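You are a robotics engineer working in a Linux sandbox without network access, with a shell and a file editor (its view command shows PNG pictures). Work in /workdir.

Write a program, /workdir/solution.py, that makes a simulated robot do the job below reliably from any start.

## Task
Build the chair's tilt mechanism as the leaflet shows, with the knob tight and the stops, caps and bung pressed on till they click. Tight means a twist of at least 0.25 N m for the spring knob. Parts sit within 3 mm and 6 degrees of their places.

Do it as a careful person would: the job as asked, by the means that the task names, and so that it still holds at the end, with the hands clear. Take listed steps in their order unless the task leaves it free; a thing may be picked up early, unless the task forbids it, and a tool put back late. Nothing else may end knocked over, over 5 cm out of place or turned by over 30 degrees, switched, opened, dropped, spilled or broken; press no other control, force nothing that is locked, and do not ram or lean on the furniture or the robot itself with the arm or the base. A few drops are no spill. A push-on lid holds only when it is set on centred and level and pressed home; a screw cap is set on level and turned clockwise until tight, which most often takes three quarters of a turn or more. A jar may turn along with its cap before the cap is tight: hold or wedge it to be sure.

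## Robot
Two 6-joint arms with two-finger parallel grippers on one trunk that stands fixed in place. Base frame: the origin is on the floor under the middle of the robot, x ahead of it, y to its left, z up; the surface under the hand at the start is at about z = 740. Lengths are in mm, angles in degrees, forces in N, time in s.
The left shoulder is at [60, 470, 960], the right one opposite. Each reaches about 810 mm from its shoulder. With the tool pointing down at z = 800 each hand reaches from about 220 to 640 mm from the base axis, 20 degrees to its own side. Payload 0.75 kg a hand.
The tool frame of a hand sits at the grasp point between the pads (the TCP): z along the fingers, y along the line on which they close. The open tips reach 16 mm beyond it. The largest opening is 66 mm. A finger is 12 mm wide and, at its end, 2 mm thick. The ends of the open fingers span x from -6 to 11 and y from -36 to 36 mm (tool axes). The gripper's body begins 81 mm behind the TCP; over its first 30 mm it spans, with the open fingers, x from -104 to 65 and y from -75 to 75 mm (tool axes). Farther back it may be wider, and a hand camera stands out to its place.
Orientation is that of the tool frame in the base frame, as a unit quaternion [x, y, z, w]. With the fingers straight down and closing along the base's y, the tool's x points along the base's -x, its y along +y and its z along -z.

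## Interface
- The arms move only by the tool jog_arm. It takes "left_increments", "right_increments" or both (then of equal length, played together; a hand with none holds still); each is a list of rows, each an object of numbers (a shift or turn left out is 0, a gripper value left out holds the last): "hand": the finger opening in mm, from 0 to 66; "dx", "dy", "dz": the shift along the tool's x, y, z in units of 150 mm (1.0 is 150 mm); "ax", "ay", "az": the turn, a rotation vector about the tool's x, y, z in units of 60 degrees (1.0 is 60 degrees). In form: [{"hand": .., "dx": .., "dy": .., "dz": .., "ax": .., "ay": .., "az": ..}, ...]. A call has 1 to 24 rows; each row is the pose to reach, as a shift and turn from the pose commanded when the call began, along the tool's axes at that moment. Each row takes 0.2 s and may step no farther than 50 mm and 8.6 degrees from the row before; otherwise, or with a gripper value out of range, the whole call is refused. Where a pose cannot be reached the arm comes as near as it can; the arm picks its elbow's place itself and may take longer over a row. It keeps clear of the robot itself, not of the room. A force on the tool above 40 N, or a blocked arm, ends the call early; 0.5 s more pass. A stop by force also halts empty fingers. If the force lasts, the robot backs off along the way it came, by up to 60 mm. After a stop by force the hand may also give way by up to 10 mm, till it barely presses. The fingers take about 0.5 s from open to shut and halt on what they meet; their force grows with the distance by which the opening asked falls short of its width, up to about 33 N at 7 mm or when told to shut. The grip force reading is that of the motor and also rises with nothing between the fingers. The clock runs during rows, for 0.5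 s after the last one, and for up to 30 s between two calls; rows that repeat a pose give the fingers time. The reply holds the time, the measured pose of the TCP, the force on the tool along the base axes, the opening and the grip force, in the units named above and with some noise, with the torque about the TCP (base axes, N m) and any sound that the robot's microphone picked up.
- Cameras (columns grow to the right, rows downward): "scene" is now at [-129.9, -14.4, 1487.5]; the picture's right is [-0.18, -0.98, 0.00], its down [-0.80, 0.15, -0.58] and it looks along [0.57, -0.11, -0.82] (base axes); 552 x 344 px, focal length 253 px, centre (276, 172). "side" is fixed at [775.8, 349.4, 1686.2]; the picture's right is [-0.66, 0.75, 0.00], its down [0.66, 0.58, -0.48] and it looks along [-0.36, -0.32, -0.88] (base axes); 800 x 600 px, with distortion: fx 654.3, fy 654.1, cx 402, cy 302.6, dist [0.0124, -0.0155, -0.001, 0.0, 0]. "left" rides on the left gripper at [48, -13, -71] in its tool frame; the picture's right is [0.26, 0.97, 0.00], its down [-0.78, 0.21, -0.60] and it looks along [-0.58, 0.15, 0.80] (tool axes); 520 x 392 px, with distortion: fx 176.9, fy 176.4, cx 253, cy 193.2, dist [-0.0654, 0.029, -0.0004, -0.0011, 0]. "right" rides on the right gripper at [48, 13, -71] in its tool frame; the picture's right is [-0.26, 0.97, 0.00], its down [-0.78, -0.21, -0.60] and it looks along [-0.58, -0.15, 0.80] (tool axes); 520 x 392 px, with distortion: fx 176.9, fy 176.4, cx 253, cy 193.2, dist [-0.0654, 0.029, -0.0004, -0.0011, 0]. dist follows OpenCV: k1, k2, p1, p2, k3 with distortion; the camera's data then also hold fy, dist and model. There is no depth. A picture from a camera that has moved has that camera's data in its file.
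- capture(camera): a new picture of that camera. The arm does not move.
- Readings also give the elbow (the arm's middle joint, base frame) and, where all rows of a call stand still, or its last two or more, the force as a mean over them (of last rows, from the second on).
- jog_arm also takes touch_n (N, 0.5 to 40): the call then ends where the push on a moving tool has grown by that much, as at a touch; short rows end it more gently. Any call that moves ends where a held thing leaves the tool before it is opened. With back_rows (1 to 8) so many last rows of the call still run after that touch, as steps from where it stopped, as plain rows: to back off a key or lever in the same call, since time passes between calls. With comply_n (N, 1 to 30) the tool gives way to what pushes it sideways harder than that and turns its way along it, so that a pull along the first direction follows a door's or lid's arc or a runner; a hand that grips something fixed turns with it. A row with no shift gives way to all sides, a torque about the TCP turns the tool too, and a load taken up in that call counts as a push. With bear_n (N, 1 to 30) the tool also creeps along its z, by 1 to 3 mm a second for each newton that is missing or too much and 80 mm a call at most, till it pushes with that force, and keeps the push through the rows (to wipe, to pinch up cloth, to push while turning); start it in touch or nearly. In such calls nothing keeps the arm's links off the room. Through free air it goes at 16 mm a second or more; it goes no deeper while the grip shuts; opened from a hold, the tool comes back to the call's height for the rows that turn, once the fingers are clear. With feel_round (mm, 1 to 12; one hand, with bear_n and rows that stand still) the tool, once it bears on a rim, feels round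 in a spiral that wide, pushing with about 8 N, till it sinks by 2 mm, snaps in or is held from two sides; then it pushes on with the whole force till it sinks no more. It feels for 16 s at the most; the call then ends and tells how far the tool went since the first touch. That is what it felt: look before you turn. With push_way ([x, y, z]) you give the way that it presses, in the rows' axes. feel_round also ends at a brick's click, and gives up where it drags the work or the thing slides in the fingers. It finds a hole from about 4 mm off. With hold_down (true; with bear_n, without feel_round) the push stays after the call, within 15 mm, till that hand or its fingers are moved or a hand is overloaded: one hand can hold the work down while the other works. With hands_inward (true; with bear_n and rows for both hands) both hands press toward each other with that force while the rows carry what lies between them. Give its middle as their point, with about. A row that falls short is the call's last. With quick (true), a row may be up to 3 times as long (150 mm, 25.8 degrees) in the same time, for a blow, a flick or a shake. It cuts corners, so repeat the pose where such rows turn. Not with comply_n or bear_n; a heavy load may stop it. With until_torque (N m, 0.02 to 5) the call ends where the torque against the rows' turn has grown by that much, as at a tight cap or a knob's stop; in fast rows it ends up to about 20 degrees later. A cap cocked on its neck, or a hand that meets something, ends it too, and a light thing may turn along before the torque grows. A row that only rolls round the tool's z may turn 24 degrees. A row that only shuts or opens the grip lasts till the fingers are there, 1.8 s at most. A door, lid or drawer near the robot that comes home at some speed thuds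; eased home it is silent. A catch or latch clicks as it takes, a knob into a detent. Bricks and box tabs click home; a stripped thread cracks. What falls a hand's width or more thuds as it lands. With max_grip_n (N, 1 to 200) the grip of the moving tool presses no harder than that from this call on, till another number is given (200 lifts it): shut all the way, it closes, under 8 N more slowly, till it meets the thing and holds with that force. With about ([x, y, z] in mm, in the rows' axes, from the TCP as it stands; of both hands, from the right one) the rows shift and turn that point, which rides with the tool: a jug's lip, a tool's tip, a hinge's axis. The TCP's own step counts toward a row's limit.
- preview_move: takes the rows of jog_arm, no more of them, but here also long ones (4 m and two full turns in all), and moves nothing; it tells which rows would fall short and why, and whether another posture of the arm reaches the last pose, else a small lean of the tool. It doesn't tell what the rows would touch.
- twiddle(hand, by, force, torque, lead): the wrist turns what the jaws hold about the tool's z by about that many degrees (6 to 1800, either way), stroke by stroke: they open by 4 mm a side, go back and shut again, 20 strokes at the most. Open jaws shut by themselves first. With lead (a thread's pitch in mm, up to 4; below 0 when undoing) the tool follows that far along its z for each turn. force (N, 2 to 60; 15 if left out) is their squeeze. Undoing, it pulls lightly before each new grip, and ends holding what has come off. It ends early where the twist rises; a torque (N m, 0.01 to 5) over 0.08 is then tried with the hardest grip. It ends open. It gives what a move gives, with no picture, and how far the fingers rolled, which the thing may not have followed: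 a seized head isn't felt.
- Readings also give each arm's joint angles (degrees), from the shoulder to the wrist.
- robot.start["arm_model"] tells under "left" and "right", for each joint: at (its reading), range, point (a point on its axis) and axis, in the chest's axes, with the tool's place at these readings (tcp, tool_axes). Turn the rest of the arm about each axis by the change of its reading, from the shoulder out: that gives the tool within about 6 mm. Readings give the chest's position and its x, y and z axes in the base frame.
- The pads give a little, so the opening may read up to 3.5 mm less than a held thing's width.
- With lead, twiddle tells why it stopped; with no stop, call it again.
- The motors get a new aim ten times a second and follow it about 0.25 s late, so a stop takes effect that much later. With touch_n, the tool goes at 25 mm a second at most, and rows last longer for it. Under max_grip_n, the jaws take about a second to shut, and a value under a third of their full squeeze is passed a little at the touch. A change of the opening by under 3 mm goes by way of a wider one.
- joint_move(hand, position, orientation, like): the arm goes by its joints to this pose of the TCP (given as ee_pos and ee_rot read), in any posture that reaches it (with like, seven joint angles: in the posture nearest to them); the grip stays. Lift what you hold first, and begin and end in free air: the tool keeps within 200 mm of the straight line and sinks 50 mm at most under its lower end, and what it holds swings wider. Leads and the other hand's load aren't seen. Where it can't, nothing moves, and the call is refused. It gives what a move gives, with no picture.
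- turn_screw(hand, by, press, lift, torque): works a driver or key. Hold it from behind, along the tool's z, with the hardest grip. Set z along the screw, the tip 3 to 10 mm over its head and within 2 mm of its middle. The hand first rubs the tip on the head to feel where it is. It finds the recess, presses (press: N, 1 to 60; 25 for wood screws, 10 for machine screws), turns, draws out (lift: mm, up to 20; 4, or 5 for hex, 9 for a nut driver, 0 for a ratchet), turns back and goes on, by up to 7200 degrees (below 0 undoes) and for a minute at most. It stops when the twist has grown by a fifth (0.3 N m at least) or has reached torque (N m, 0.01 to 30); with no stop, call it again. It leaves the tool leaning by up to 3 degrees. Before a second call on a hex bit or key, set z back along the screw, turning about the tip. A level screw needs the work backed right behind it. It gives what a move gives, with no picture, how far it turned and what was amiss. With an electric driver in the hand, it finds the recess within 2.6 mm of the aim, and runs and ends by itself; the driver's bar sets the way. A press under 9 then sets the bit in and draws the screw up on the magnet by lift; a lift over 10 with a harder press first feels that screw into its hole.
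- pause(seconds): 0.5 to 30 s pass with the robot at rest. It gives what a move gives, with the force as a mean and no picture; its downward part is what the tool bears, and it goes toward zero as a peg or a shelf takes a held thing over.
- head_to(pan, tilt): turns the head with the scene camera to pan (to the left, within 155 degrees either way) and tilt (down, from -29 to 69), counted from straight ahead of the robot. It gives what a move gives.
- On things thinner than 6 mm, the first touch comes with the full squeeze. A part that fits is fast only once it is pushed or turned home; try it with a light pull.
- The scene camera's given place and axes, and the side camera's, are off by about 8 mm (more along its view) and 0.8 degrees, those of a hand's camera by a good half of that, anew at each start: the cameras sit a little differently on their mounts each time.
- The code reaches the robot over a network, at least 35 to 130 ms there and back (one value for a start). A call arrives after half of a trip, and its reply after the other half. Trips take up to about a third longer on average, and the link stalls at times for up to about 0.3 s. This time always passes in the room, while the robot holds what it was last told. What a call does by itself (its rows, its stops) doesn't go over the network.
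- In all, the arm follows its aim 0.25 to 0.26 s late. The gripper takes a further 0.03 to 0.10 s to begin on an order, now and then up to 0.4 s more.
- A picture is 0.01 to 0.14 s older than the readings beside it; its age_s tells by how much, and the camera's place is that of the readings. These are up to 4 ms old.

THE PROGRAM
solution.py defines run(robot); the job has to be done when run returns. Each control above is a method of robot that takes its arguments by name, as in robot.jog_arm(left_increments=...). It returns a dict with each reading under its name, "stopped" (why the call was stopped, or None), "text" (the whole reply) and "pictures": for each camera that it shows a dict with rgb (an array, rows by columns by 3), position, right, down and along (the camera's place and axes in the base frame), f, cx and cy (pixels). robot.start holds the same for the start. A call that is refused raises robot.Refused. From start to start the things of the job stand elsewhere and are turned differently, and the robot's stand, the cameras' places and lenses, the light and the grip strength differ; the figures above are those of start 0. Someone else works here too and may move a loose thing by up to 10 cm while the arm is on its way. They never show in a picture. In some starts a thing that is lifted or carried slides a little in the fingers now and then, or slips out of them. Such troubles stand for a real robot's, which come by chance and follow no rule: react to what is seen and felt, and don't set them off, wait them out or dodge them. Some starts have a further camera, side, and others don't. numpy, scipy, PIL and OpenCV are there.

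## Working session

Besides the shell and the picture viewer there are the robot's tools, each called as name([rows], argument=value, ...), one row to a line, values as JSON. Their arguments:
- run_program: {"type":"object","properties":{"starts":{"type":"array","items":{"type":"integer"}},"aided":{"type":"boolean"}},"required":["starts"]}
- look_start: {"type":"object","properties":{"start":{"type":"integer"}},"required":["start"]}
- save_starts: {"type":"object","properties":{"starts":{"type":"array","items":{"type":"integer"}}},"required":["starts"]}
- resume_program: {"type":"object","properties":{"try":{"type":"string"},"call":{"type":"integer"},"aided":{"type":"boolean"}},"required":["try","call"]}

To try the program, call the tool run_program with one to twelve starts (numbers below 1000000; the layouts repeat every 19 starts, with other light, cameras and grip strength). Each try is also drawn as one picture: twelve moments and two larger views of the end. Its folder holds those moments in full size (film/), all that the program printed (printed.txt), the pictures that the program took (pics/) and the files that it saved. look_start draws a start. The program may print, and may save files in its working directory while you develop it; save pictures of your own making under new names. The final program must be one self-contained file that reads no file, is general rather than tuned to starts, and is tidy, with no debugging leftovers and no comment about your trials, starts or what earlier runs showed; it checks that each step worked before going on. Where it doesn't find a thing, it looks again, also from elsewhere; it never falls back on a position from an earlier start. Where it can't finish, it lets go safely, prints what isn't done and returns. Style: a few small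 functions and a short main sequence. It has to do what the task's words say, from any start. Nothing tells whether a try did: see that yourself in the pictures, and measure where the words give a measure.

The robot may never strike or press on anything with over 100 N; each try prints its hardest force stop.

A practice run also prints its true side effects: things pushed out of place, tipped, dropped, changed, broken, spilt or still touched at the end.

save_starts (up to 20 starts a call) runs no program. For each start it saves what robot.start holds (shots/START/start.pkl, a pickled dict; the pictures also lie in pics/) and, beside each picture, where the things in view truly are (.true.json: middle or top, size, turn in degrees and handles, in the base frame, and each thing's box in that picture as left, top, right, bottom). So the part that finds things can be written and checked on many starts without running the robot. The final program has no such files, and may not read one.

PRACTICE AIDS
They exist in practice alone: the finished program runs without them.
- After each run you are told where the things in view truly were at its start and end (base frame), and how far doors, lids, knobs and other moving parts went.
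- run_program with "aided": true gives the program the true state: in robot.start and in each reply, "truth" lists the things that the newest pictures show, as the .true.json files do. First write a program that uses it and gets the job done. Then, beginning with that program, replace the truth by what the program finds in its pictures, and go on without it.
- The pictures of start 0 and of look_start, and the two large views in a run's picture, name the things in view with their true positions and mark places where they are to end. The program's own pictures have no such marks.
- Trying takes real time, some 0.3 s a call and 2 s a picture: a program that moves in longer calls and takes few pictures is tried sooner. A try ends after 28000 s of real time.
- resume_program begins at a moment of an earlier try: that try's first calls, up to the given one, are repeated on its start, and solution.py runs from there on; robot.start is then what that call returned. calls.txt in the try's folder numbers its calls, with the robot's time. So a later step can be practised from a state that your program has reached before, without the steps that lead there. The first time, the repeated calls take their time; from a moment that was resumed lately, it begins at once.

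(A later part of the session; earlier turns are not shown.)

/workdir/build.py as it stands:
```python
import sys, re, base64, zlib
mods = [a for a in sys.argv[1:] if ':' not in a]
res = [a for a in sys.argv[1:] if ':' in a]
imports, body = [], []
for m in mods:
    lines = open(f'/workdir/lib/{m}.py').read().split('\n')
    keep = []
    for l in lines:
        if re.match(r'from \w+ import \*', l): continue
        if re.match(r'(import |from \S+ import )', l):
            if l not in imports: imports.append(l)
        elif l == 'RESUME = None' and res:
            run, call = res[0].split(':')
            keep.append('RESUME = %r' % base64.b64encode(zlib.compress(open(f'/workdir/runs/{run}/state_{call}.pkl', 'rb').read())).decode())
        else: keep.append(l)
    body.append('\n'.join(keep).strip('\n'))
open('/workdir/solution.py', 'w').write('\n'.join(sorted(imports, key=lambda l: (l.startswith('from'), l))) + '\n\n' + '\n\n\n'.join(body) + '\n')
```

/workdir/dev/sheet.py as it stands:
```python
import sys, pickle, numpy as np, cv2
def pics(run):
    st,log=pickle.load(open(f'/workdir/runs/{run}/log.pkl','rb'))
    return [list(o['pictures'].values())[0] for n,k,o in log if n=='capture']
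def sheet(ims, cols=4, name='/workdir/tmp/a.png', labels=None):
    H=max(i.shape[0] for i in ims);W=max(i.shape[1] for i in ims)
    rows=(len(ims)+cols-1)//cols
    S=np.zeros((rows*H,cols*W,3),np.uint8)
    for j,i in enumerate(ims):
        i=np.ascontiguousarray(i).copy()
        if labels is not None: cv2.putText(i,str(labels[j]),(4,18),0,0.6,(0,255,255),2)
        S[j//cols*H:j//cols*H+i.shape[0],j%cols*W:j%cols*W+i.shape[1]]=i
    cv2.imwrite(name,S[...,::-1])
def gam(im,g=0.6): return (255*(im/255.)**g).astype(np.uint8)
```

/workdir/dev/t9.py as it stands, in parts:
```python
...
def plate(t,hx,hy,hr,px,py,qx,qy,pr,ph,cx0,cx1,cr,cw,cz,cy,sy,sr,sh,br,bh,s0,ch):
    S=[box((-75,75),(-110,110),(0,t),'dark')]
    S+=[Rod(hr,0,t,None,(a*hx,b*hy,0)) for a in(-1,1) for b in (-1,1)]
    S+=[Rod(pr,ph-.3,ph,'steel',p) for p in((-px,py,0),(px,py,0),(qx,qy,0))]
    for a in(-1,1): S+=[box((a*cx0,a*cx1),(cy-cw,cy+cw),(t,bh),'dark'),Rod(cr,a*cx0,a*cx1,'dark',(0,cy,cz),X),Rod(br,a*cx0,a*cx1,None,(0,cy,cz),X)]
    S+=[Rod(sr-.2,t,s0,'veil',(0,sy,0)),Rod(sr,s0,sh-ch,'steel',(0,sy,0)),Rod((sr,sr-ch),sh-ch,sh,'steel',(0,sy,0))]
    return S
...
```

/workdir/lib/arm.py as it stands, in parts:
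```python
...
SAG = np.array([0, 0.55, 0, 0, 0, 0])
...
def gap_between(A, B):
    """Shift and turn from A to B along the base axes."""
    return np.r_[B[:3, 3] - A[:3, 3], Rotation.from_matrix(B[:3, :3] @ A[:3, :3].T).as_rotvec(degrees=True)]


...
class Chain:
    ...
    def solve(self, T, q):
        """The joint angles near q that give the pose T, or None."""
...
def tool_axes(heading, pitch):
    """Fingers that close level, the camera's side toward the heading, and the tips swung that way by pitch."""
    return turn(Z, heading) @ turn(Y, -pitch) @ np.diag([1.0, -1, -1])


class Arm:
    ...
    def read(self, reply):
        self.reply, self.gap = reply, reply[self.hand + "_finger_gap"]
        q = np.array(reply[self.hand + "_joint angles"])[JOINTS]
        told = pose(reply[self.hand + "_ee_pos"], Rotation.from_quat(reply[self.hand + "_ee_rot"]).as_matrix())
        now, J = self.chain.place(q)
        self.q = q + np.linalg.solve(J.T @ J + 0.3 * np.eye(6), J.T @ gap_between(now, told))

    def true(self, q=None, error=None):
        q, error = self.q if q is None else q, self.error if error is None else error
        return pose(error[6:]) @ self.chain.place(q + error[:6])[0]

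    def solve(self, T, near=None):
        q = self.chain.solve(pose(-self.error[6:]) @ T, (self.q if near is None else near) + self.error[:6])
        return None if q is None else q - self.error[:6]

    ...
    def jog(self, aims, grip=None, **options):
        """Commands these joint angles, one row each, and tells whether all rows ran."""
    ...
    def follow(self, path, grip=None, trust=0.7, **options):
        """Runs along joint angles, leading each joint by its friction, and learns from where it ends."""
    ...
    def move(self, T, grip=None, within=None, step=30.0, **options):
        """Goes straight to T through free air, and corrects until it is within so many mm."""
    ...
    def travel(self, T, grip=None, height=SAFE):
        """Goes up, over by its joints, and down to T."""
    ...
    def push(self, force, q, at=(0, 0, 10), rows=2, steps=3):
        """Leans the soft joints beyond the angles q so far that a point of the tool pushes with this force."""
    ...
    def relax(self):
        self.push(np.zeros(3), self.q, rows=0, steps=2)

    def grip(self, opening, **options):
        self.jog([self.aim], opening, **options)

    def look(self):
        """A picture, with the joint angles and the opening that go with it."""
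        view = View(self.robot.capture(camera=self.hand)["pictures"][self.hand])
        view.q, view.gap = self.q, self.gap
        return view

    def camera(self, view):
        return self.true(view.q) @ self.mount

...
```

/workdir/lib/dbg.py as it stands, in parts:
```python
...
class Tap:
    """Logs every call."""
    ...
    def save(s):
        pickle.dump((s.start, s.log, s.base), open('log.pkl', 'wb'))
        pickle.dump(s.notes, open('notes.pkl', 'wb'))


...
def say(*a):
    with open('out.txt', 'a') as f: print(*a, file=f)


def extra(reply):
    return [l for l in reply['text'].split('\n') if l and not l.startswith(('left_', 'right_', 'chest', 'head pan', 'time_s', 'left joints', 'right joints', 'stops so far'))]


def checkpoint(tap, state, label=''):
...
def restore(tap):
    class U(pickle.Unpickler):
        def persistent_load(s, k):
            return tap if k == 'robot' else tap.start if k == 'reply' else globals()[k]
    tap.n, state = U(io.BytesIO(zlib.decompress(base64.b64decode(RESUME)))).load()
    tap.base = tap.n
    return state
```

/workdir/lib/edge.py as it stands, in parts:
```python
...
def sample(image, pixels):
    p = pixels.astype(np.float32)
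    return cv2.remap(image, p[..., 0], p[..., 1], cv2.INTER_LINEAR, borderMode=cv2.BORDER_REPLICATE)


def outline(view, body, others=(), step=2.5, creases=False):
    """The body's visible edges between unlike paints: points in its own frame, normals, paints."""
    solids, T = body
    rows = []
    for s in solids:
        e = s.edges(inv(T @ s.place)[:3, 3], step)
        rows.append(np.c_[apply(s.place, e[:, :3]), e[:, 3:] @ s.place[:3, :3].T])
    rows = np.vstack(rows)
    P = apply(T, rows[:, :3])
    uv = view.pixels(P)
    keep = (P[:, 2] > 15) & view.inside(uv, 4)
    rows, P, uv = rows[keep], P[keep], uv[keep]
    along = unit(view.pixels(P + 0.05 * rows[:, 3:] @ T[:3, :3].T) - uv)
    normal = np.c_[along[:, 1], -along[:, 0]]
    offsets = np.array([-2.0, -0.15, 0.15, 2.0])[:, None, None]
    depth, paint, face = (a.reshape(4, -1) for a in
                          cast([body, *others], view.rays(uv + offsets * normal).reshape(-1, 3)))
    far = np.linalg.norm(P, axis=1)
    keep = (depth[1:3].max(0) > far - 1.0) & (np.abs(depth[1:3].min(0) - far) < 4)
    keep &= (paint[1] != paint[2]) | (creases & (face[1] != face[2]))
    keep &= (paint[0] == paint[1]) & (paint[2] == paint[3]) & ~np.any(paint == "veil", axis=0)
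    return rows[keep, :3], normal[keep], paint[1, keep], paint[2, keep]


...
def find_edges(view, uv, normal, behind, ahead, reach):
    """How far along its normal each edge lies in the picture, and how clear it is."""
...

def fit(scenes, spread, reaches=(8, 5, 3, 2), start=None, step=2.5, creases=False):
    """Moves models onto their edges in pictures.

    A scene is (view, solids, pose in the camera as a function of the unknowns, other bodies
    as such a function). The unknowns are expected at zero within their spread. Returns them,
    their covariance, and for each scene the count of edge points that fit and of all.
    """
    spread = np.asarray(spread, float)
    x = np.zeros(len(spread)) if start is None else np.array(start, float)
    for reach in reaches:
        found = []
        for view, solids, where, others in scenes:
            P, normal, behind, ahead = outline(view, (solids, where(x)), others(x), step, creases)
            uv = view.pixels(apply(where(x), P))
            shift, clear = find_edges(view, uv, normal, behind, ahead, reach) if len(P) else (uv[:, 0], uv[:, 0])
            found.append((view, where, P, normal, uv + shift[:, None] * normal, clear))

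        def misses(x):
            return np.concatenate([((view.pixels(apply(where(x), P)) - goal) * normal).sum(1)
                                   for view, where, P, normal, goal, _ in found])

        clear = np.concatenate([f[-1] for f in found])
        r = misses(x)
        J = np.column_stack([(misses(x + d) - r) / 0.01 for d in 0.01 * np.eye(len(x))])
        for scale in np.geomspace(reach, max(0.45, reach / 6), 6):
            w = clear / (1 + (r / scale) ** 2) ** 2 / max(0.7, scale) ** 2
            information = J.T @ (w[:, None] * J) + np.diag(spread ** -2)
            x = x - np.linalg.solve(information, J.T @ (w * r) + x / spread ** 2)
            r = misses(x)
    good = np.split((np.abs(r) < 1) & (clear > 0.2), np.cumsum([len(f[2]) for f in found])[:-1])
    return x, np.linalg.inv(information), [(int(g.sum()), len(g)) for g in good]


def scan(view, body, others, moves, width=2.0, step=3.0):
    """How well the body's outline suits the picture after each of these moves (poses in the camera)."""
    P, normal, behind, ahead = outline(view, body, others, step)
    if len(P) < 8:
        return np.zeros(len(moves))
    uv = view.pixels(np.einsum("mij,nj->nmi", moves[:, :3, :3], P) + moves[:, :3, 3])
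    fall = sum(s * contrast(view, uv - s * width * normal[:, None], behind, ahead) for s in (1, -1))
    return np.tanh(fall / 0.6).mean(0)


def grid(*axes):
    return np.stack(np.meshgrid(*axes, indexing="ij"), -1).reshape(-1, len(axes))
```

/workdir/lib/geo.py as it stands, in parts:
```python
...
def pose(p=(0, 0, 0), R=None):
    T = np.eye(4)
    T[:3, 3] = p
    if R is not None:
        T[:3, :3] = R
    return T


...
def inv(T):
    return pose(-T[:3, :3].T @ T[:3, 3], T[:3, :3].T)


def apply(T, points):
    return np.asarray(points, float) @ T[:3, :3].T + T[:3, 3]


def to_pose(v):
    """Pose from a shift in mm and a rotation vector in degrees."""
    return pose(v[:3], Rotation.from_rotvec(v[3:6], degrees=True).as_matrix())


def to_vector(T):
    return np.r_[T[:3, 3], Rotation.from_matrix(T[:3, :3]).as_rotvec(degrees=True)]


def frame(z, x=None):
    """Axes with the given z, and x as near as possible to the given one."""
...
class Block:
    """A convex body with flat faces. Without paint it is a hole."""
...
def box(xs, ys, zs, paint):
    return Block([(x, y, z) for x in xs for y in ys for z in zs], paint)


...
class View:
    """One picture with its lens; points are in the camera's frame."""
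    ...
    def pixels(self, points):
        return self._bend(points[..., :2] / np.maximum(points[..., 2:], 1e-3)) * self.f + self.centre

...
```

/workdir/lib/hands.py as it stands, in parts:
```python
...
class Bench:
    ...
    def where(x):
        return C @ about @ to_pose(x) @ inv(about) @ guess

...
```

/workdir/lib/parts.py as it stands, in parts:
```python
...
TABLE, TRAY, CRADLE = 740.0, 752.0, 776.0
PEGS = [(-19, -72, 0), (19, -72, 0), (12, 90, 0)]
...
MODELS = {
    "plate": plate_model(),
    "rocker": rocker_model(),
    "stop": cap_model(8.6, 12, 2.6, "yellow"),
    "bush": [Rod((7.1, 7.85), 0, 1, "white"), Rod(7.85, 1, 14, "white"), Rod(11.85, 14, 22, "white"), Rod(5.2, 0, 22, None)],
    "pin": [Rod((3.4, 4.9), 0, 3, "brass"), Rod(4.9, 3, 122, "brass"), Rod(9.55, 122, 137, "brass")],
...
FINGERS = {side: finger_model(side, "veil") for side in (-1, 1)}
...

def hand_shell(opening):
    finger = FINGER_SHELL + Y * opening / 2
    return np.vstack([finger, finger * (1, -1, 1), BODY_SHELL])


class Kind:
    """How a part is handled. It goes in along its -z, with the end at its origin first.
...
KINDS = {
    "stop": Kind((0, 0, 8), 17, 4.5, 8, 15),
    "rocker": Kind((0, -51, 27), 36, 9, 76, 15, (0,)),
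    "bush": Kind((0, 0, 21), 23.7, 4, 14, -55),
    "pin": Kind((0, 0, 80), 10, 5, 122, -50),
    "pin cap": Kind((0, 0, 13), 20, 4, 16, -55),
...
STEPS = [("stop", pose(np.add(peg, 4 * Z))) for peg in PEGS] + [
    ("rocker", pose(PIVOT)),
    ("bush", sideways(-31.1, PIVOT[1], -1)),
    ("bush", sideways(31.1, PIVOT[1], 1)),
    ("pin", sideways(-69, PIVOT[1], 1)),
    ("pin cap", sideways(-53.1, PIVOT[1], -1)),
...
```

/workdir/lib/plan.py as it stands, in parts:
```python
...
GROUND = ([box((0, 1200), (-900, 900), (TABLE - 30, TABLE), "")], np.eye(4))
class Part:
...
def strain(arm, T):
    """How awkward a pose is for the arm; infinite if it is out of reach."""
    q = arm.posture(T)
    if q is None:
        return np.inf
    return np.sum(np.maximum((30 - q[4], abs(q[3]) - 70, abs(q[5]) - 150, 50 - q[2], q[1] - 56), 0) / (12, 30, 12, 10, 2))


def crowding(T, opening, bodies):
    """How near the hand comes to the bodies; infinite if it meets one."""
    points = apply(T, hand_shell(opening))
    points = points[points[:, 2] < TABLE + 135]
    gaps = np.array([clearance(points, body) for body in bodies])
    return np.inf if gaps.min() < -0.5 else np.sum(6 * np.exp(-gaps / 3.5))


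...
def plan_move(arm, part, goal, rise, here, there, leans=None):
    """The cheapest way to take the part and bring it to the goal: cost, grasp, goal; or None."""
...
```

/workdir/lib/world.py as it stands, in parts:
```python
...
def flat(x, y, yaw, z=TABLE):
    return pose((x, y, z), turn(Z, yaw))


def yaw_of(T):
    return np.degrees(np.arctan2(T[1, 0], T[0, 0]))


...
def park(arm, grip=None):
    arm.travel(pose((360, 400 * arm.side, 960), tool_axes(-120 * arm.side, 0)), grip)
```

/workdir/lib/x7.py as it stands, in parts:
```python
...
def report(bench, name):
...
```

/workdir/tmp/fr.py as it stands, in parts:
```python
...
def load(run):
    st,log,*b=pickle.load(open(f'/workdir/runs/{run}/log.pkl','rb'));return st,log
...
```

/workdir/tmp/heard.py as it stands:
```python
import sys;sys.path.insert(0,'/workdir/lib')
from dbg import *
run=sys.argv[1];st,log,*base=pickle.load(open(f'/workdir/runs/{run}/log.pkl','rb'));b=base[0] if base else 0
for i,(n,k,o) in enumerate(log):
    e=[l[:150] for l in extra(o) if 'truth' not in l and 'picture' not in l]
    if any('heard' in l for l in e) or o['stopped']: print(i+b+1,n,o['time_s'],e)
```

View /workdir/tmp/a.png

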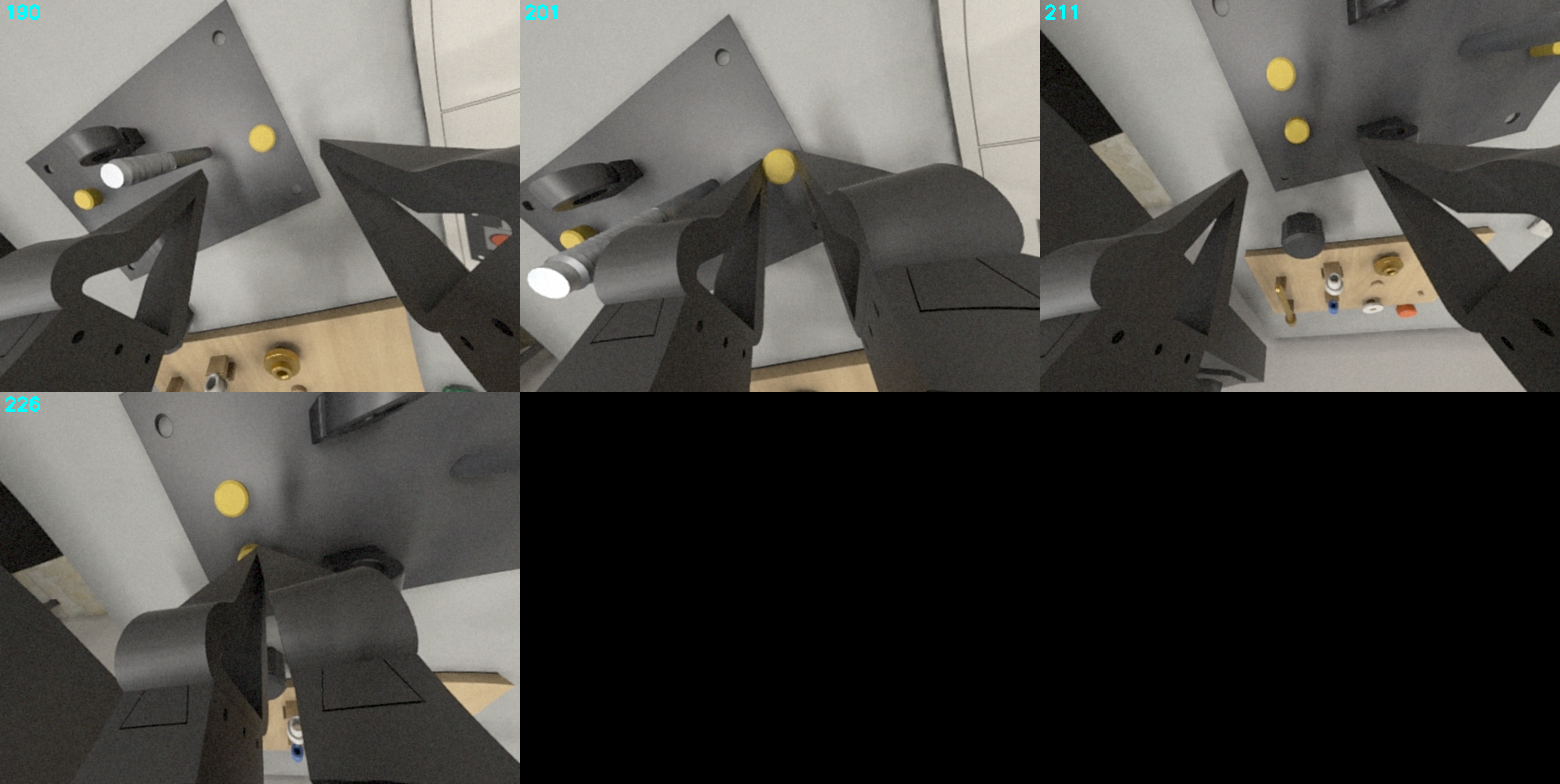

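```bash
cd /workdir; cat > tmp/bias.py <<'E'
import sys;sys.path.insert(0,'/workdir/lib')
from hands import *
run='016_start15';st,log,*base=pickle.load(open(f'/workdir/runs/{run}/log.pkl','rb'));log=[('',)]*(base[0] if base else 0)+log;notes=pickle.load(open(f'/workdir/runs/{run}/notes.pkl','rb'))
def resid(v,body,others):
    P,normal,beh,ah=outline(v,body,others,1.0)
    uv=v.pixels(apply(body[1],P)); s,c=find_edges(v,uv,normal,beh,ah,2)
    sign=np.where(beh=='yellow',1,-1); k=c>.3
    n=(normal*sign[:,None])[k]; s=(s*sign)[k]
    A=np.c_[n,np.ones(len(s))]; x=np.linalg.lstsq(A,s,rcond=None)[0]
    lum=lambda d: np.median(sample(v.rgb[...,1].copy(),(uv[k]+d*n)[None]))
    return x,len(s),np.std(s-A@x),body[1][2,3],lum(-2.5),lum(2.5)
for i,h,mount,gap,B in notes:
    if i>188: break
    v=View(list(log[i][2]['pictures'].values())[0]);F=[(FINGERS[s],inv(mount)@pose(Y*s*gap/2)) for s in(-1,1)]
    Bs=[(MODELS[a],T) for a,T in B]
    if len(B)>1:
        T0=B[1][1];x,cov,cnt=fit([(v,MODELS['plate'],lambda x:T0@to_pose(x),lambda x:F+Bs[:1]+Bs[2:])],(3,3,1.5,.5,.5,1),(4,3,2))
        D=T0@to_pose(x)@inv(T0)
    else: D=np.eye(4)
    for k,(a,T) in enumerate(B):
        if a!='stop': continue
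        inhand=k==0 and gap<20
        if inhand and i not in(113,145,183): continue
        if inhand: T=D@B[1][1]@pose(np.add(PEGS[len(B)-2],4*Z))
        elif len(B)>1: T=D@T
        try: x,n,sd,dist,a,b=resid(v,(MODELS['stop'],T),F+[(MODELS['plate'],D@B[1][1])] if len(B)>1 else F)
        except Exception as e: continue
        if n>25: print(i,k,'hand' if inhand else 'free',x,n,'sd %.2f dist %.0f lum %.0f %.0f'%(sd,dist,a,b),'grow mm %.2f'%(x[2]*dist/177))
E
python tmp/bias.py 2>&1 | grep -v Warn
```

```text
90 0 free [-0.03  0.03  0.1 ] 125 sd 0.23 dist 135 lum 109 84 grow mm 0.08
113 0 hand [0.81 1.54 0.48] 80 sd 0.28 dist 102 lum 41 11 grow mm 0.28
117 0 free [0.35 0.61 0.27] 132 sd 0.46 dist 134 lum 109 42 grow mm 0.21
119 0 free [-0.18 -0.06  0.2 ] 118 sd 0.43 dist 137 lum 88 70 grow mm 0.16
130 2 free [-0.19  0.23  0.16] 109 sd 0.30 dist 138 lum 108 41 grow mm 0.13
135 2 free [-0.19  0.51  0.21] 111 sd 0.37 dist 133 lum 104 39 grow mm 0.16
145 0 hand [ 0.2  -0.1   0.39] 75 sd 0.33 dist 104 lum 44 22 grow mm 0.23
145 2 free [0.   0.17 0.22] 119 sd 0.27 dist 124 lum 109 40 grow mm 0.15
149 0 free [-0.04  1.11 -0.24] 120 sd 0.53 dist 141 lum 101 56 grow mm -0.19
149 2 free [-0.08  0.63 -0.16] 136 sd 0.37 dist 161 lum 126 57 grow mm -0.15
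152 0 free [ 0.17  0.   -0.11] 116 sd 0.53 dist 139 lum 182 124 grow mm -0.09
162 3 free [ 0.82 -0.13  0.05] 135 sd 0.28 dist 140 lum 37 84 grow mm 0.04
168 3 free [ 0.95 -0.09 -0.  ] 132 sd 0.37 dist 134 lum 42 85 grow mm -0.00
183 0 hand [0.83 0.91 0.43] 70 sd 0.49 dist 103 lum 123 84 grow mm 0.25
183 3 free [ 0.93 -0.35 -0.02] 103 sd 0.38 dist 124 lum 34 79 grow mm -0.01
187 0 free [ 0.84 -0.77 -0.19] 120 sd 0.56 dist 135 lum 155 66 grow mm -0.15
187 2 free [ 0.62  0.14 -0.06] 155 sd 0.29 dist 162 lum 35 68 grow mm -0.06
187 3 free [ 0.56 -0.1   0.07] 110 sd 0.31 dist 159 lum 155 63 grow mm 0.06
```

```bash
cd /workdir; cp -r lib lib_v1; python - <<'E'
s=open('/workdir/lib/edge.py').read()
s=s.replace('''    """The body's visible edges between unlike paints: points in its own frame, normals, paints."""''','''    """The body's visible edges between unlike paints: points in its own frame, outward normals, paints."""''')
s=s.replace('''    return rows[keep, :3], normal[keep], paint[1, keep], paint[2, keep]
''','''    flip = depth[0] > depth[3]
    normal[flip], paint[:, flip] = -normal[flip], paint[::-1, flip]
    return rows[keep, :3], normal[keep], paint[1, keep], paint[2, keep]
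''')
old=s[s.index('def fit(scenes'):s.index('def scan(')]
new='''def fit(scenes, spread, reaches=(8, 5, 3, 2), start=None, step=2.5, creases=False):
    """Moves models onto their edges in pictures.

    A scene is (view, solids, pose in the camera as a function of the unknowns, other bodies
    as such a function). The unknowns are expected at zero within their spread, and each
    outline may look a little too wide or narrow. Returns the unknowns, their covariance, and
    for each scene the count of edge points that fit and of all.
    """
    n = len(spread)
    spread = np.r_[spread, np.full(len(scenes), 0.4)]
    x = np.r_[np.zeros(n) if start is None else start, np.zeros(len(scenes))]
    for reach in reaches:
        found = []
        for view, solids, where, others in scenes:
            P, normal, behind, ahead = outline(view, (solids, where(x[:n])), others(x[:n]), step, creases)
            uv = view.pixels(apply(where(x[:n]), P))
            shift, clear = find_edges(view, uv, normal, behind, ahead, reach) if len(P) else (uv[:, 0], uv[:, 0])
            found.append((view, where, P, normal, uv + shift[:, None] * normal, clear))

        def misses(x):
            return np.concatenate([((view.pixels(apply(where(x[:n]), P)) - goal) * normal).sum(1) + wider
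                                   for (view, where, P, normal, goal, _), wider in zip(found, x[n:])])

        clear = np.concatenate([f[-1] for f in found])
        r = misses(x)
        J = np.column_stack([(misses(x + d) - r) / 0.01 for d in 0.01 * np.eye(len(x))])
        for scale in np.geomspace(reach, max(0.45, reach / 6), 6):
            w = clear / (1 + (r / scale) ** 2) ** 2 / max(1.0, scale) ** 2
            information = J.T @ (w[:, None] * J) + np.diag(spread ** -2)
            x = x - np.linalg.solve(information, J.T @ (w * r) + x / spread ** 2)
            r = misses(x)
    good = np.split((np.abs(r) < 1) & (clear > 0.2), np.cumsum([len(f[2]) for f in found])[:-1])
    fit.wider = x[n:]
    return x[:n], np.linalg.inv(information)[:n, :n], [(int(g.sum()), len(g)) for g in good]


'''
s=s.replace(old,new)
open('/workdir/lib/edge.py','w').write(s)
E
cat > tmp/bias2.py <<'E'
import sys;sys.path.insert(0,'/workdir/lib')
from hands import *
run='016_start15';st,log,*base=pickle.load(open(f'/workdir/runs/{run}/log.pkl','rb'));log=[('',)]*(base[0] if base else 0)+log;notes=pickle.load(open(f'/workdir/runs/{run}/notes.pkl','rb'))
for i,h,mount,gap,B in notes:
    v=View(list(log[i][2]['pictures'].values())[0]);F=[(FINGERS[s],inv(mount)@pose(Y*s*gap/2)) for s in(-1,1)]
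    Bs=[(MODELS[a],T) for a,T in B]
    if len(B)>1:
        T0=B[1][1];x,cov,cnt=fit([(v,MODELS['plate'],lambda x:T0@to_pose(x),lambda x:F+Bs[:1]+Bs[2:])],(3,3,3,1,1,1),(4,3,2))
        print(i,h[0],'plate',x,fit.wider,cnt,np.sqrt(np.diag(cov)))
    else:
        T0=B[0][1];x,cov,cnt=fit([(v,Bs[0][0],lambda x:pose(x[:2].tolist()+[0])@T0,lambda x:F)],(3,3),(4,3,2),step=1.5)
        print(i,h[0],B[0][0],x,fit.wider,cnt)
E
python tmp/bias2.py
```

```text
90 l stop [ 0.03 -0.01] [0.11] [(84, 84)]
105 l plate [-0.04 -0.06  0.15 -0.03 -0.    0.  ] [-0.19] [(131, 132)] [0.26 0.25 0.29 0.24 0.25 0.16]
108 l plate [-0.09 -0.16  0.28 -0.07 -0.01  0.02] [-0.45] [(123, 125)] [0.26 0.24 0.23 0.21 0.22 0.16]
113 l plate [-0.01  0.01  0.   -0.01 -0.    0.  ] [-0.01] [(109, 116)] [0.27 0.28 0.23 0.21 0.21 0.17]
117 l plate [-0.62 -0.42  0.18 -0.16 -0.18 -0.01] [-0.25] [(144, 148)] [0.27 0.24 0.33 0.27 0.28 0.16]
119 l stop [-0.06 -0.26] [0.27] [(72, 78)]
130 l plate [ 0.03 -0.02  0.12 -0.02  0.02  0.  ] [-0.12] [(153, 166)] [0.08 0.25 0.28 0.15 0.24 0.06]
135 l plate [ 0.05 -0.08  0.16 -0.01  0.06  0.01] [-0.2] [(143, 147)] [0.1  0.26 0.28 0.14 0.28 0.06]
145 l plate [ 0.05 -0.06  0.14 -0.03  0.06 -0.  ] [-0.21] [(124, 124)] [0.13 0.34 0.38 0.14 0.36 0.06]
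149 l plate [-0.12  0.01 -0.26  0.05  0.16 -0.03] [-0.01] [(201, 235)] [0.1  0.24 0.29 0.2  0.28 0.06]
152 l stop [-0.04  0.05] [0.01] [(72, 78)]
162 l plate [0.02 0.08 0.19 0.03 0.02 0.01] [-0.17] [(165, 185)] [0.1  0.18 0.22 0.07 0.09 0.07]
168 l plate [0.02 0.04 0.09 0.01 0.01 0.01] [-0.1] [(152, 168)] [0.11 0.19 0.29 0.08 0.12 0.08]
183 l plate [-0.41  0.07  0.24 -0.08 -0.39 -0.05] [-0.09] [(121, 133)] [0.23 0.19 0.27 0.13 0.2  0.11]
187 l plate [-0.08 -0.68 -0.09  0.16  0.13  0.3 ] [-0.19] [(244, 266)] [0.1  0.18 0.22 0.05 0.06 0.07]
191 l rocker [-0.38 -0.03] [-0.25] [(249, 327)]
202 l plate [ 0.   -0.01  0.03  0.01  0.02  0.01] [-0.01] [(139, 141)] [0.24 0.8  1.1  0.8  0.83 0.22]
207 l plate [-0.03  0.03 -0.14  0.   -0.01 -0.  ] [0.07] [(131, 140)] [0.26 0.83 1.17 0.81 0.86 0.23]
228 l plate [ 0.02 -0.    0.12 -0.04  0.01 -0.01] [-0.11] [(165, 170)] [0.21 0.21 0.26 0.16 0.24 0.1 ]
232 l plate [-0.61  0.37 -0.28 -0.13 -0.06  0.03] [-0.05] [(230, 260)] [0.13 0.24 0.48 0.23 0.27 0.09]
234 l bush [-0.06  0.05] [0.16] [(84, 97)]
248 l plate [-0.08  0.03  0.05 -0.04  0.05 -0.  ] [-0.12] [(138, 158)] [0.19 0.28 0.25 0.18 0.27 0.06]
253 l plate [-0.1   0.1   0.07 -0.08  0.04 -0.  ] [-0.14] [(125, 146)] [0.18 0.4  0.3  0.25 0.32 0.07]
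263 l plate [-0.02 -0.06  0.04  0.03  0.01  0.01] [-0.06] [(113, 136)] [0.19 0.67 0.3  0.39 0.33 0.08]
267 l plate [-0.57  0.23 -0.24 -0.19  0.06  0.01] [-0.14] [(153, 174)] [0.23 0.71 0.52 0.59 0.53 0.1 ]
270 r bush [ 0.07 -0.03] [0.12] [(85, 96)]
281 r plate [ 0.17  0.05  0.13 -0.07 -0.04  0.01] [-0.23] [(136, 153)] [0.18 0.19 0.25 0.13 0.23 0.07]
284 r plate [ 0.1   0.04  0.05 -0.05 -0.08  0.01] [-0.14] [(131, 146)] [0.18 0.25 0.26 0.17 0.26 0.07]
293 r plate [-0.02 -0.01 -0.06  0.04  0.02  0.03] [0.01] [(8, 99)] [0.43 1.05 0.74 0.73 0.46 0.33]
297 r plate [-2.04  0.77 -0.53 -0.27 -0.05 -0.5 ] [-0.02] [(23, 162)] [0.64 0.55 1.27 0.52 0.91 0.49]
299 r pin [0.02 0.03] [0.06] [(218, 231)]
314 r plate [ 0.05 -0.03  0.01  0.01 -0.01 -0.01] [-0.04] [(118, 122)] [0.54 0.61 0.84 0.63 0.56 0.53]
318 r plate [ 0.04 -0.09  0.08  0.08  0.05 -0.05] [-0.03] [(122, 127)] [0.48 0.69 0.78 0.63 0.55 0.42]
333 r plate [ 0.08 -0.25  0.11  0.12  0.01 -0.01] [-0.12] [(122, 138)] [0.19 0.25 0.27 0.17 0.26 0.07]
339 r plate [ 0.16 -0.06  0.08  0.   -0.02  0.01] [-0.16] [(136, 146)] [0.35 0.25 0.49 0.19 0.45 0.11]
348 r plate [-1.01 -0.06  0.04 -0.    0.04  0.07] [-0.01] [(41, 117)] [0.82 0.78 0.43 0.47 0.39 0.42]
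352 r plate [-1.27 -1.23 -0.09  0.78 -0.11 -0.02] [-0.09] [(55, 162)] [0.48 0.38 0.56 0.31 0.52 0.34]
```

```bash
cd /workdir; cat > lib/hands.py <<'E'
from plan import *
from dbg import *


class Bench:
    """What is known of the things on the table. Fitted parts have their places in the plate's frame."""

    def __init__(self, arms, plate):
        self.arms, self.plate, self.loose, self.fitted, self.trays = arms, plate, [], [], []

    def work(self):
        return [(MODELS["plate"], self.plate)] + [(MODELS[p.name], self.plate @ p.place) for p in self.fitted]

    def bodies(self, but=None):
        return self.work() + [(MODELS[p.name], p.place) for p in self.loose if p is not but]

    def other(self, arm):
        return self.arms[arm is self.arms[0]]


def in_camera(arm, view, bodies):
    back = inv(arm.camera(view))
    return [(solids, back @ T) for solids, T in bodies]


def refine(arm, view, name, guess, about, spread, bodies, tries=None):
    """A part's pose from a guess whose spread is given along the axes of the pose 'about'."""
    C, others = inv(arm.camera(view)), arm.fingers(view) + in_camera(arm, view, bodies)

    def where(x):
        return C @ about @ to_pose(x) @ inv(about) @ guess

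    first = np.zeros(6)
    if tries is not None:
        first = tries[np.argmax(scan(view, (MODELS[name], where(first)), others, np.array([where(x) for x in tries])))]
    x, cover, (count,) = fit([(view, MODELS[name], where, lambda x: others)], spread, (6, 4, 3, 2), first, 1.5, name == "rocker")
    say('   refine', name, x, count, fit.wider)
    return inv(C) @ where(x), count


def relock(bench, arm, view, doubt, held=()):
    """Finds the plate anew in a picture; it may be so many mm from where it was."""
    C, other = inv(arm.camera(view)), bench.other(arm)
    level = flat(*bench.plate[:2, 3], yaw_of(bench.plate))
    fixed = arm.fingers(view) + in_camera(arm, view, list(held) + [(hand_model(other.gap), other.true())])

    def where(x):
        return C @ level @ to_pose(x)

    def others(x):
        return fixed + [(MODELS[p.name], where(x) @ p.place) for p in bench.fitted]

    steps = np.arange(-doubt, doubt + 0.1, 3.0)
    tries = grid(steps, steps, [0], [0], [0], steps / 2)
    first = tries[np.argmax(scan(view, (MODELS["plate"], where(np.zeros(6))), others(np.zeros(6)), np.array([where(x) for x in tries]), 3, 6))]
    x, cover, (count,) = fit([(view, MODELS["plate"], where, others)], (doubt, doubt, 1.3, 0.5, 0.5, doubt / 2), (8, 5, 3, 2, 2), first)
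    say('   plate', x, count, np.sqrt(np.diag(cover)))
    bench.plate = level @ to_pose(x)
    return count


def noted(arm, view, items):
    C = inv(arm.camera(view))
    arm.robot.notes.append((arm.robot.n - 1, arm.hand, arm.mount, view.gap, [(n, C @ T) for n, T in items]))


def fingertip_pose(point, heading, pitch):
    return pose(point, tool_axes(heading, pitch)) @ pose((-3.3, 0, -16))


def brace(bench, arm, spots, busy):
    """Holds the plate down with shut fingers at one of the spots, clear of the other hand's poses."""
    bodies = [GROUND] + bench.bodies() + [(hand_model(50), T) for T in busy]

    def cost(spot, heading, pitch):
        T = fingertip_pose(apply(bench.plate, spot), heading, pitch)
        c = strain(arm, T) + strain(arm, pose(50 * Z) @ T) + abs(pitch) / 10
        return c if c == np.inf else c + crowding(pose(5 * Z) @ T, 10, bodies)

    c, spot, heading, pitch = min((cost(s, h, p), s, h, p) for s in spots for h in range(0, 360, 30) for p in range(-30, 45, 15))
    say('brace', arm.hand, c, spot, heading, pitch)
    arm.travel(fingertip_pose(apply(bench.plate, spot) + 50 * Z, heading, pitch), 0)
    relock(bench, arm, arm.look(), 6)
    T = fingertip_pose(apply(bench.plate, spot), heading, pitch)
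    arm.move(pose(10 * Z) @ T, within=2.5)
    arm.move(pose(-1.5 * Z) @ T, trust=0, step=4)
    arm.push(-22 * Z, arm.q, (3.3, 0, 16), steps=5)
    say('   braced', gap_between(T, arm.true()), arm.reply[arm.hand + '_ft_force'])


def unbrace(arm):
    arm.relax()
    arm.move(pose(50 * Z) @ arm.true(), step=15)


class Hold:
    """A part in a hand."""

    def __init__(self, bench, arm, name, place):
        self.bench, self.arm, self.name, self.kind = bench, arm, name, KINDS[name]
        held = inv(arm.true()) @ place
        spot = apply(held, self.kind.spot) * (1, 0, 1)
        self.held = self.taken = pose(spot, frame(held[:3, 2] * (1, 0, 1), held[:3, 0])) @ pose(-self.kind.spot)

    def place(self):
        return self.arm.true() @ self.held

    def offset(self, seat):
        """Where the part is in the frame of its seat on the plate."""
        return to_vector(inv(self.bench.plate @ seat) @ self.place())

    def tool(self, seat, out, aside=(0, 0)):
        """The tool pose that has the part so far out of its seat."""
        return self.bench.plate @ seat @ pose((*aside, out)) @ inv(self.held)

    def sight(self, doubt):
        """Looks again at the part in the fingers and at the plate."""
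        arm, bench = self.arm, self.bench
        view = arm.look()
        tool = arm.true(view.q)
        relock(bench, arm, view, doubt, [(MODELS[self.name], tool @ self.held)])
        about = pose(apply(tool @ self.taken, self.kind.spot), tool[:3, :3])
        part, count = refine(arm, view, self.name, tool @ self.taken, about, (1.2, 0.5, 1.2, 0.5, 1.0, 0.5), bench.work())
        self.held = inv(tool) @ part
        noted(arm, view, [(self.name, part), ('plate', bench.plate)] + [(p.name, bench.plate @ p.place) for p in bench.fitted])

    def note(self, label, seat):
        say('    ', label, self.offset(seat), self.arm.reply[self.arm.hand + '_ft_force'], [l[:60] for l in extra(self.arm.reply)], '#%d' % self.arm.robot.n)

    def advance(self, seat, outs):
        for out in outs:
            self.arm.move(self.tool(seat, out), trust=0, step=5)
            self.note(round(out, 1), seat)
            if self.offset(seat)[2] > out + 3.5 or 'snap' in self.arm.reply['text']:
                return False
        return True

    def feel(self, seat, force=8, wide=4):
        arm, way = self.arm, -(self.bench.plate @ seat)[:3, 2]
        arm.jog([arm.aim] * 2, bear_n=force, feel_round=wide, push_way=[float(v) for v in arm.true()[:3, :3].T @ way])
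        arm.aim = arm.q + SAG
        self.note('felt', seat)

    def press(self, seat, forces, until=-9):
        arm, way = self.arm, -(self.bench.plate @ seat)[:3, 2]
        for force in forces:
            arm.push(way * force, arm.q, apply(self.held, self.kind.spot))
            self.note('press %d' % force, seat)
            if 'snap' in arm.reply['text'] or self.offset(seat)[2] < until:
                break
        arm.relax()

    def let_go(self, back=45):
        self.arm.relax()
        self.arm.grip(self.kind.width + 10)
        self.arm.move(self.arm.true() @ pose(-back * Z), step=10)


def take(bench, arm, part, G):
    kind = KINDS[part.name]
    arm.travel(part.place @ G @ pose(-45 * Z), 66)
    view = arm.look()
    steps, lying = np.arange(-9, 9.1, 1.5), abs(part.place[2, 2]) < 0.9 or kind.spins
    tries = grid(steps, steps, [0], [0], [0], np.arange(-2, 3) * 2.0 if lying else [0])
    part.place, count = refine(arm, view, part.name, part.place, pose(apply(part.place, kind.spot)), (8, 8, 1, 0.3, 0.3, 4 if lying else 0.01), bench.bodies(part), tries)
    noted(arm, view, [(part.name, part.place)])
    T = part.place @ G
    arm.move(T @ pose(-25 * Z), min(kind.width + 12, 66), 2)
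    arm.move(T @ pose(-10 * Z), within=2)
    arm.move(T, within=1.5, step=5)
    say('grasp', part.name, 'off', to_vector(inv(T) @ arm.true()))
    hold = Hold(bench, arm, part.name, part.place)
    arm.grip(0)
    arm.jog([arm.aim] * 2)
    gap = arm.gap
    arm.move(pose(35 * Z) @ arm.true(), step=10)
    say('   gap', gap, arm.gap, extra(arm.reply))
    bench.loose.remove(part)
    return hold


def offer(hold, seat):
    entry = hold.kind.entry
    hold.arm.travel(hold.tool(seat, entry + 12))
    hold.sight(6)
    hold.arm.move(hold.tool(seat, entry + 5), within=1.5)
    hold.sight(3)
    hold.arm.move(hold.tool(seat, entry + 3), within=1.0)
    hold.note('offered', seat)
E
python - <<'E'
s=open('/workdir/lib/parts.py').read()
s=s.replace('''def hand_shell(opening):''','''def hand_model(opening):
    fingers = [Block(s.corners + side * opening / 2 * Y, "veil") for side in (-1, 1) for s in FINGERS[side][:2]]
    return fingers + [box((-35, 35), (-75, 75), (-210, -81), "veil"), box((-104, -35), (-25, 25), (-150, -103), "veil"),
                      box((30, 66), (-35, 35), (-110, -66), "veil")]


def hand_shell(opening):''')
open('/workdir/lib/parts.py','w').write(s)
s=open('/workdir/lib/plan.py').read()
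s=s.replace("    points = points[points[:, 2] < TABLE + 135]\n","")
open('/workdir/lib/plan.py','w').write(s)
E
cat > lib/x9.py <<'E'
from x7 import *


def step(bench, name, seat):
    kind, goal = KINDS[name], bench.plate @ seat
    side = np.sign(goal[1, 2])
    part = min([p for p in bench.loose if p.name == name and (name != 'bush' or p.place[1, 3] * side > 0)], key=lambda p: abs(p.place[1, 3]))
    arm = bench.arms[int(part.place[1, 3] < -60)]
    other = bench.other(arm)
    stage = 54 if name == 'pin' else 0
    B = [GROUND] + bench.bodies(part)
    cost, G, goal = plan_move(arm, part, goal @ pose(stage * Z), kind.entry + 12 - stage, B, B, [0] if name == 'knob' else None)
    seat = inv(bench.plate) @ goal @ pose(-stage * Z)
    say('=====', name, arm.hand, cost, to_vector(G))
    level = abs(goal[2, 2]) < 0.5
    if level and getattr(bench, 'braced', None) is not other:
        if getattr(bench, 'braced', None) is arm: unbrace(arm)
        if abs(arm.true()[1, 3]) < 300: park(arm)
        brace(bench, other, [(-62 * other.side, y, 4) for y in ((25, 40) if seat[1, 3] > -30 else (-35, -88))], [goal @ G])
        bench.braced = other
    if not level:
        if getattr(bench, 'braced', None) is not None: unbrace(bench.braced)
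        bench.braced = None
        if abs(other.true()[1, 3]) < 300: park(other)
    hold = take(bench, arm, part, G)
    offer(hold, seat)
    e = kind.entry
    if name == 'knob':
        hold.advance(seat, [e, e - 2.5, e - 5])
        checkpoint(arm.robot, dict(bench=bench, hold=hold, seat=seat), 'knob on')
        for _ in range(3):
            arm.read(arm.robot.twiddle(hand=arm.hand, by=1080, force=15, torque=0.4, lead=1.5))
            hold.note('twiddle', seat)
            say(extra(arm.reply))
            if arm.reply['stopped']: break
        arm.aim = arm.q + SAG
    else:
        if not hold.advance(seat, [e, e - 2.5, e - 5]):
            if 'snap' not in arm.reply['text']: hold.feel(seat)
        now = hold.offset(seat)[2]
        if 'snap' not in arm.reply['text'] and now < e - 3:
            outs = list(np.linspace(now, stage, int(abs(now - stage) / 9) + 2)[1:])
            if not hold.advance(seat, outs) and 'snap' not in arm.reply['text'] and hold.offset(seat)[2] > stage + 5:
                hold.press(seat, (4, 8, 12), hold.offset(seat)[2] - 3)
                if hold.offset(seat)[2] > stage + 5: hold.advance(seat, [o for o in outs if o < hold.offset(seat)[2]])
        if name == 'pin':
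            hold.sight(3)
            arm.relax()
            arm.grip(34)
            place = hold.place()
            arm.move(pose(place[:3, 2] * 52) @ arm.true(), within=1.2, step=10)
            hold.held = hold.taken = inv(arm.true()) @ place
            hold.kind = Kind((0, 0, 132), 19, 5, 0, 0)
            arm.grip(0)
            say('regrip', arm.gap)
            hold.sight(3)
            if not hold.advance(seat, [50, 44, 38, 34, 28, 20, 12, 6, 0]) and hold.offset(seat)[2] > 5: hold.feel(seat)
        if 'snap' not in arm.reply['text'] and name not in ('rocker', 'seat', 'spring', 'washer'):
            hold.press(seat, (4, 7, 10, 13, 16, 20))
    hold.sight(3)
    hold.note('seen', seat)
    hold.let_go()
    bench.fitted.append(Part(name, seat))
    view = arm.look()
    relock(bench, arm, view, 3)
    noted(arm, view, [(name, bench.plate @ seat), ('plate', bench.plate)] + [(p.name, bench.plate @ p.place) for p in bench.fitted[:-1]])
    report(bench, name)


def run(robot):
    robot = Tap(robot)
    try:
        bench = restore(robot)['bench']
        for name, seat in STEPS[len(bench.fitted):UPTO]:
            step(bench, name, seat)
            checkpoint(robot, dict(bench=bench), name)
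    finally:
        robot.save()

UPTO = 10
E
python build.py geo edge parts arm world plan dbg aid hands x7 x9 016_start15:233
```

```text
(no output)
```

resume_program(try="016_start15", call=233, aided=true)

```text
start 15: the program crashed; ended at 391 s after 33 calls; force stops 1, the hardest at 40 N; side effects: tilt bush0 is still touched; picture: runs/022_start15/film.png
truly, at the start (base frame, mm): cheek plate middle [410.0, -15.0, 786.0], turned -90.0 degrees; socket rocker middle [549.0, 329.0, 785.0], turned -1.0 degrees; pivot bush middle [379.0, 311.0, 776.0], turned 89.0 degrees; pivot bush middle [345.0, -263.0, 776.0], turned 90.0 degrees; pivot pin middle [270.0, -333.0, 776.0], turned -25.0 degrees; paddle lever middle [304.0, 334.0, 776.0], turned -53.0 degrees; spring seat middle [420.0, -260.0, 766.0], turned -90.0 degrees; tension spring middle [585.0, -368.0, 762.0], turned 125.0 degrees; thrust washer middle [420.0, -402.0, 764.0], turned -90.0 degrees; tilt stop middle [341.0, 334.0, 758.0], turned -4.0 degrees; tilt stop middle [429.0, 98.0, 746.0], turned 40.0 degrees; tilt stop middle [361.0, 174.0, 746.0], turned -120.0 degrees; pin cap middle [381.0, 394.0, 776.0], turned 7.0 degrees; lever cap middle [345.0, -349.0, 776.0], turned 63.0 degrees; spring knob middle [312.0, -188.0, 756.0], turned -89.0 degrees; socket bung middle [497.0, -452.0, 752.0], turned 45.0 degrees
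truly, at the end (base frame, mm): cheek plate middle [382.0, -52.0, 786.0], turned -77.0 degrees; socket rocker middle [390.0, -49.0, 781.0], turned -77.0 degrees; pivot bush middle [361.0, 0.0, 771.0], turned -72.0 degrees; pivot bush middle [345.0, -263.0, 776.0], turned 90.0 degrees; pivot pin middle [270.0, -333.0, 776.0], turned -25.0 degrees; paddle lever middle [304.0, 335.0, 776.0], turned -42.0 degrees; spring seat middle [420.0, -260.0, 766.0], turned -90.0 degrees; tension spring middle [585.0, -368.0, 762.0], turned 125.0 degrees; thrust washer middle [420.0, -402.0, 764.0], turned -90.0 degrees; tilt stop middle [473.0, -43.0, 750.0], turned 133.0 degrees; tilt stop middle [308.0, -49.0, 750.0], turned 28.0 degrees; tilt stop middle [316.0, -86.0, 750.0], turned 148.0 degrees; pin cap middle [381.0, 393.0, 776.0], turned -91.0 degrees; lever cap middle [345.0, -349.0, 776.0], turned 63.0 degrees; spring knob middle [312.0, -188.0, 756.0], turned -89.0 degrees; socket bung middle [497.0, -452.0, 752.0], turned 45.0 degrees
Traceback (most recent call last):
  File "solution.py", line 1243, in run
    step(bench, name, seat)
    ~~~~^^^^^^^^^^^^^^^^^^^
  File "solution.py", line 1227, in step
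    hold.press(seat, (4, 7, 10, 13, 16, 20))
    ~~~~~~~~~~^^^^^^^^^^^^^^^^^^^^^^^^^^^^^^
  File "solution.py", line 1039, in press
    arm.push(way * force, arm.q, apply(self.held, self.kind.spot))
    ~~~~~~~~^^^^^^^^^^^^^^^^^^^^^^^^^^^^^^^^^^^^^^^^^^^^^^^^^^^^^^
  File "solution.py", line 659, in push
    raise Trouble("the %s arm was stopped" % self.hand)
<run_path>.Trouble: the left arm was stopped
```

```bash
cd /workdir; cut -c1-200 runs/022_start15/out.txt; python tmp/heard.py 022_start15;python show.py 022_start15
```

```text
===== bush left 5.984655823515361 [  8.74   0.    29.86 155.88   0.   -90.  ]
brace right 2.0895705768962585 (62, 40, 4) 150 0
   plate [-0.13 -1.16  0.07  0.14 -0.18 -0.12] (81, 92) [0.36 0.36 0.95 0.38 0.38 0.18]
   braced [ 0.21 -0.85  0.12 -0.22  0.18  0.05] [-0.7, -0.9, 30.0]
   refine bush [ 3.53 -0.19  0.21 -0.01  0.   -0.5 ] (86, 99) [0.11]
grasp bush off [ 0.57  0.12 -1.21 -0.08 -0.34  0.17]
   gap 22.3 22.3 []
   plate [-0.65  0.4  -0.3   0.33  0.4   0.24] (144, 159) [0.18 0.22 0.25 0.15 0.26 0.06]
   refine bush [ 0.39  0.2  -0.46 -0.07  0.3   0.13] (54, 58) [0.14]
   plate [ 0.39  0.57 -0.31 -0.11  0.36 -0.05] (123, 146) [0.19 0.46 0.31 0.29 0.29 0.08]
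   refine bush [ 0.53  0.13 -0.53 -0.07  0.4   0.12] (54, 58) [0.19]
     offered [ 0.43  0.52 16.98  0.25 -0.18  0.21] [-5.7, 5.5, 1.6] [] #259
     14 [-0.61  0.57 14.8   0.04  0.03 -0.05] [-4.8, 6.3, 1.9] [] #260
     11.5 [-0.79  0.88 13.77 -0.1   0.2  -0.04] [-7.6, 9.2, 3.3] [] #261
     9 [-1.37  1.25 13.68 -0.03  0.56  0.12] [-8.7, 14.3, 6.0] [] #262
     felt [-2.98  2.12 12.83  2.59  3.17  1.5 ] [-2.3, 16.1, -2.4] ['the left tool went since the first touch: [-0.1, -2.0, 0.1]'] #263
     press 4 [-2.59  1.77 12.64  2.9   3.43  1.66] [-1.1, 19.4, -0.7] [] #264
     press 7 [-2.1   0.81 11.78  3.32  3.48  1.89] [-5.3, 23.8, -2.2] [] #265
266 jog_arm 391.4 ['stopped in row 5 (right hand): the force on the tool passed its limit at 40 N (the readings are from after the stop); the commanded pose is now the me']
[(235, 'r'), (240, 'l*'), (252, 'l*'), (257, 'l*')]
```

```bash
cd /workdir; cat > lib/x10.py <<'E'
from x9 import *


def peck(hold, seat, aside, back, depth):
    arm, now = hold.arm, hold.offset(seat)
    path, q = [], arm.q
    for a, out in [(now[:2], back + 1), (aside, back + 1)] + [(aside, o) for o in np.linspace(back, depth, 4)]:
        q = arm.solve(hold.tool(seat, out, a), q)
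        path.append(q)
    arm.follow(path, trust=0)
    return hold.offset(seat)


def search(hold, seat, spread, catch=0.8, tries=25, stop=True):
    e = hold.kind.entry
    spots = grid(*[np.arange(-6, 6.1, 0.25)] * 2)
    chance = np.exp(-0.5 * ((spots / spread) ** 2).sum(1)).reshape(49, 49)
    drift = np.zeros(2)
    for k in range(tries):
        goal = spots[np.argmax(cv2.GaussianBlur(chance, (0, 0), 2.5))]
        at = peck(hold, seat, goal - drift, e + 2, e - 4)
        say('   peck', goal, 'cmd', goal - drift, 'at', at, hold.arm.reply[hold.arm.hand + '_ft_force'], extra(hold.arm.reply))
        drift += 0.5 * (at[:2] - goal)
        if at[2] < e - 2.3 and stop: return True
        chance *= 1 - 0.9 * np.exp(-(np.linalg.norm(spots - at[:2], axis=1) / catch) ** 4).reshape(49, 49)
    return False


def run(robot):
    robot = Tap(robot)
    try:
        bench = restore(robot)['bench']
        name, seat = STEPS[4]
        part = [p for p in bench.loose if p.name == name and p.place[1, 3] > 0][0]
        arm = bench.arms[0]
        B = [GROUND] + bench.bodies(part)
        cost, G, goal = plan_move(arm, part, bench.plate @ seat, 26, B, B)
        seat = inv(bench.plate) @ goal
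        hold = take(bench, arm, part, G)
        offer(hold, seat)
        checkpoint(robot, dict(bench=bench, hold=hold, seat=seat), 'offered')
        search(hold, seat, (2.0, 1.0), tries=30, stop=False)
        hold.arm.move(hold.tool(seat, 18), trust=0)
        hold.sight(3)
        report(bench, name)
    finally:
        robot.save()
E
python build.py geo edge parts arm world plan dbg aid hands x7 x9 x10 016_start15:233
```

```text
(no output)
```

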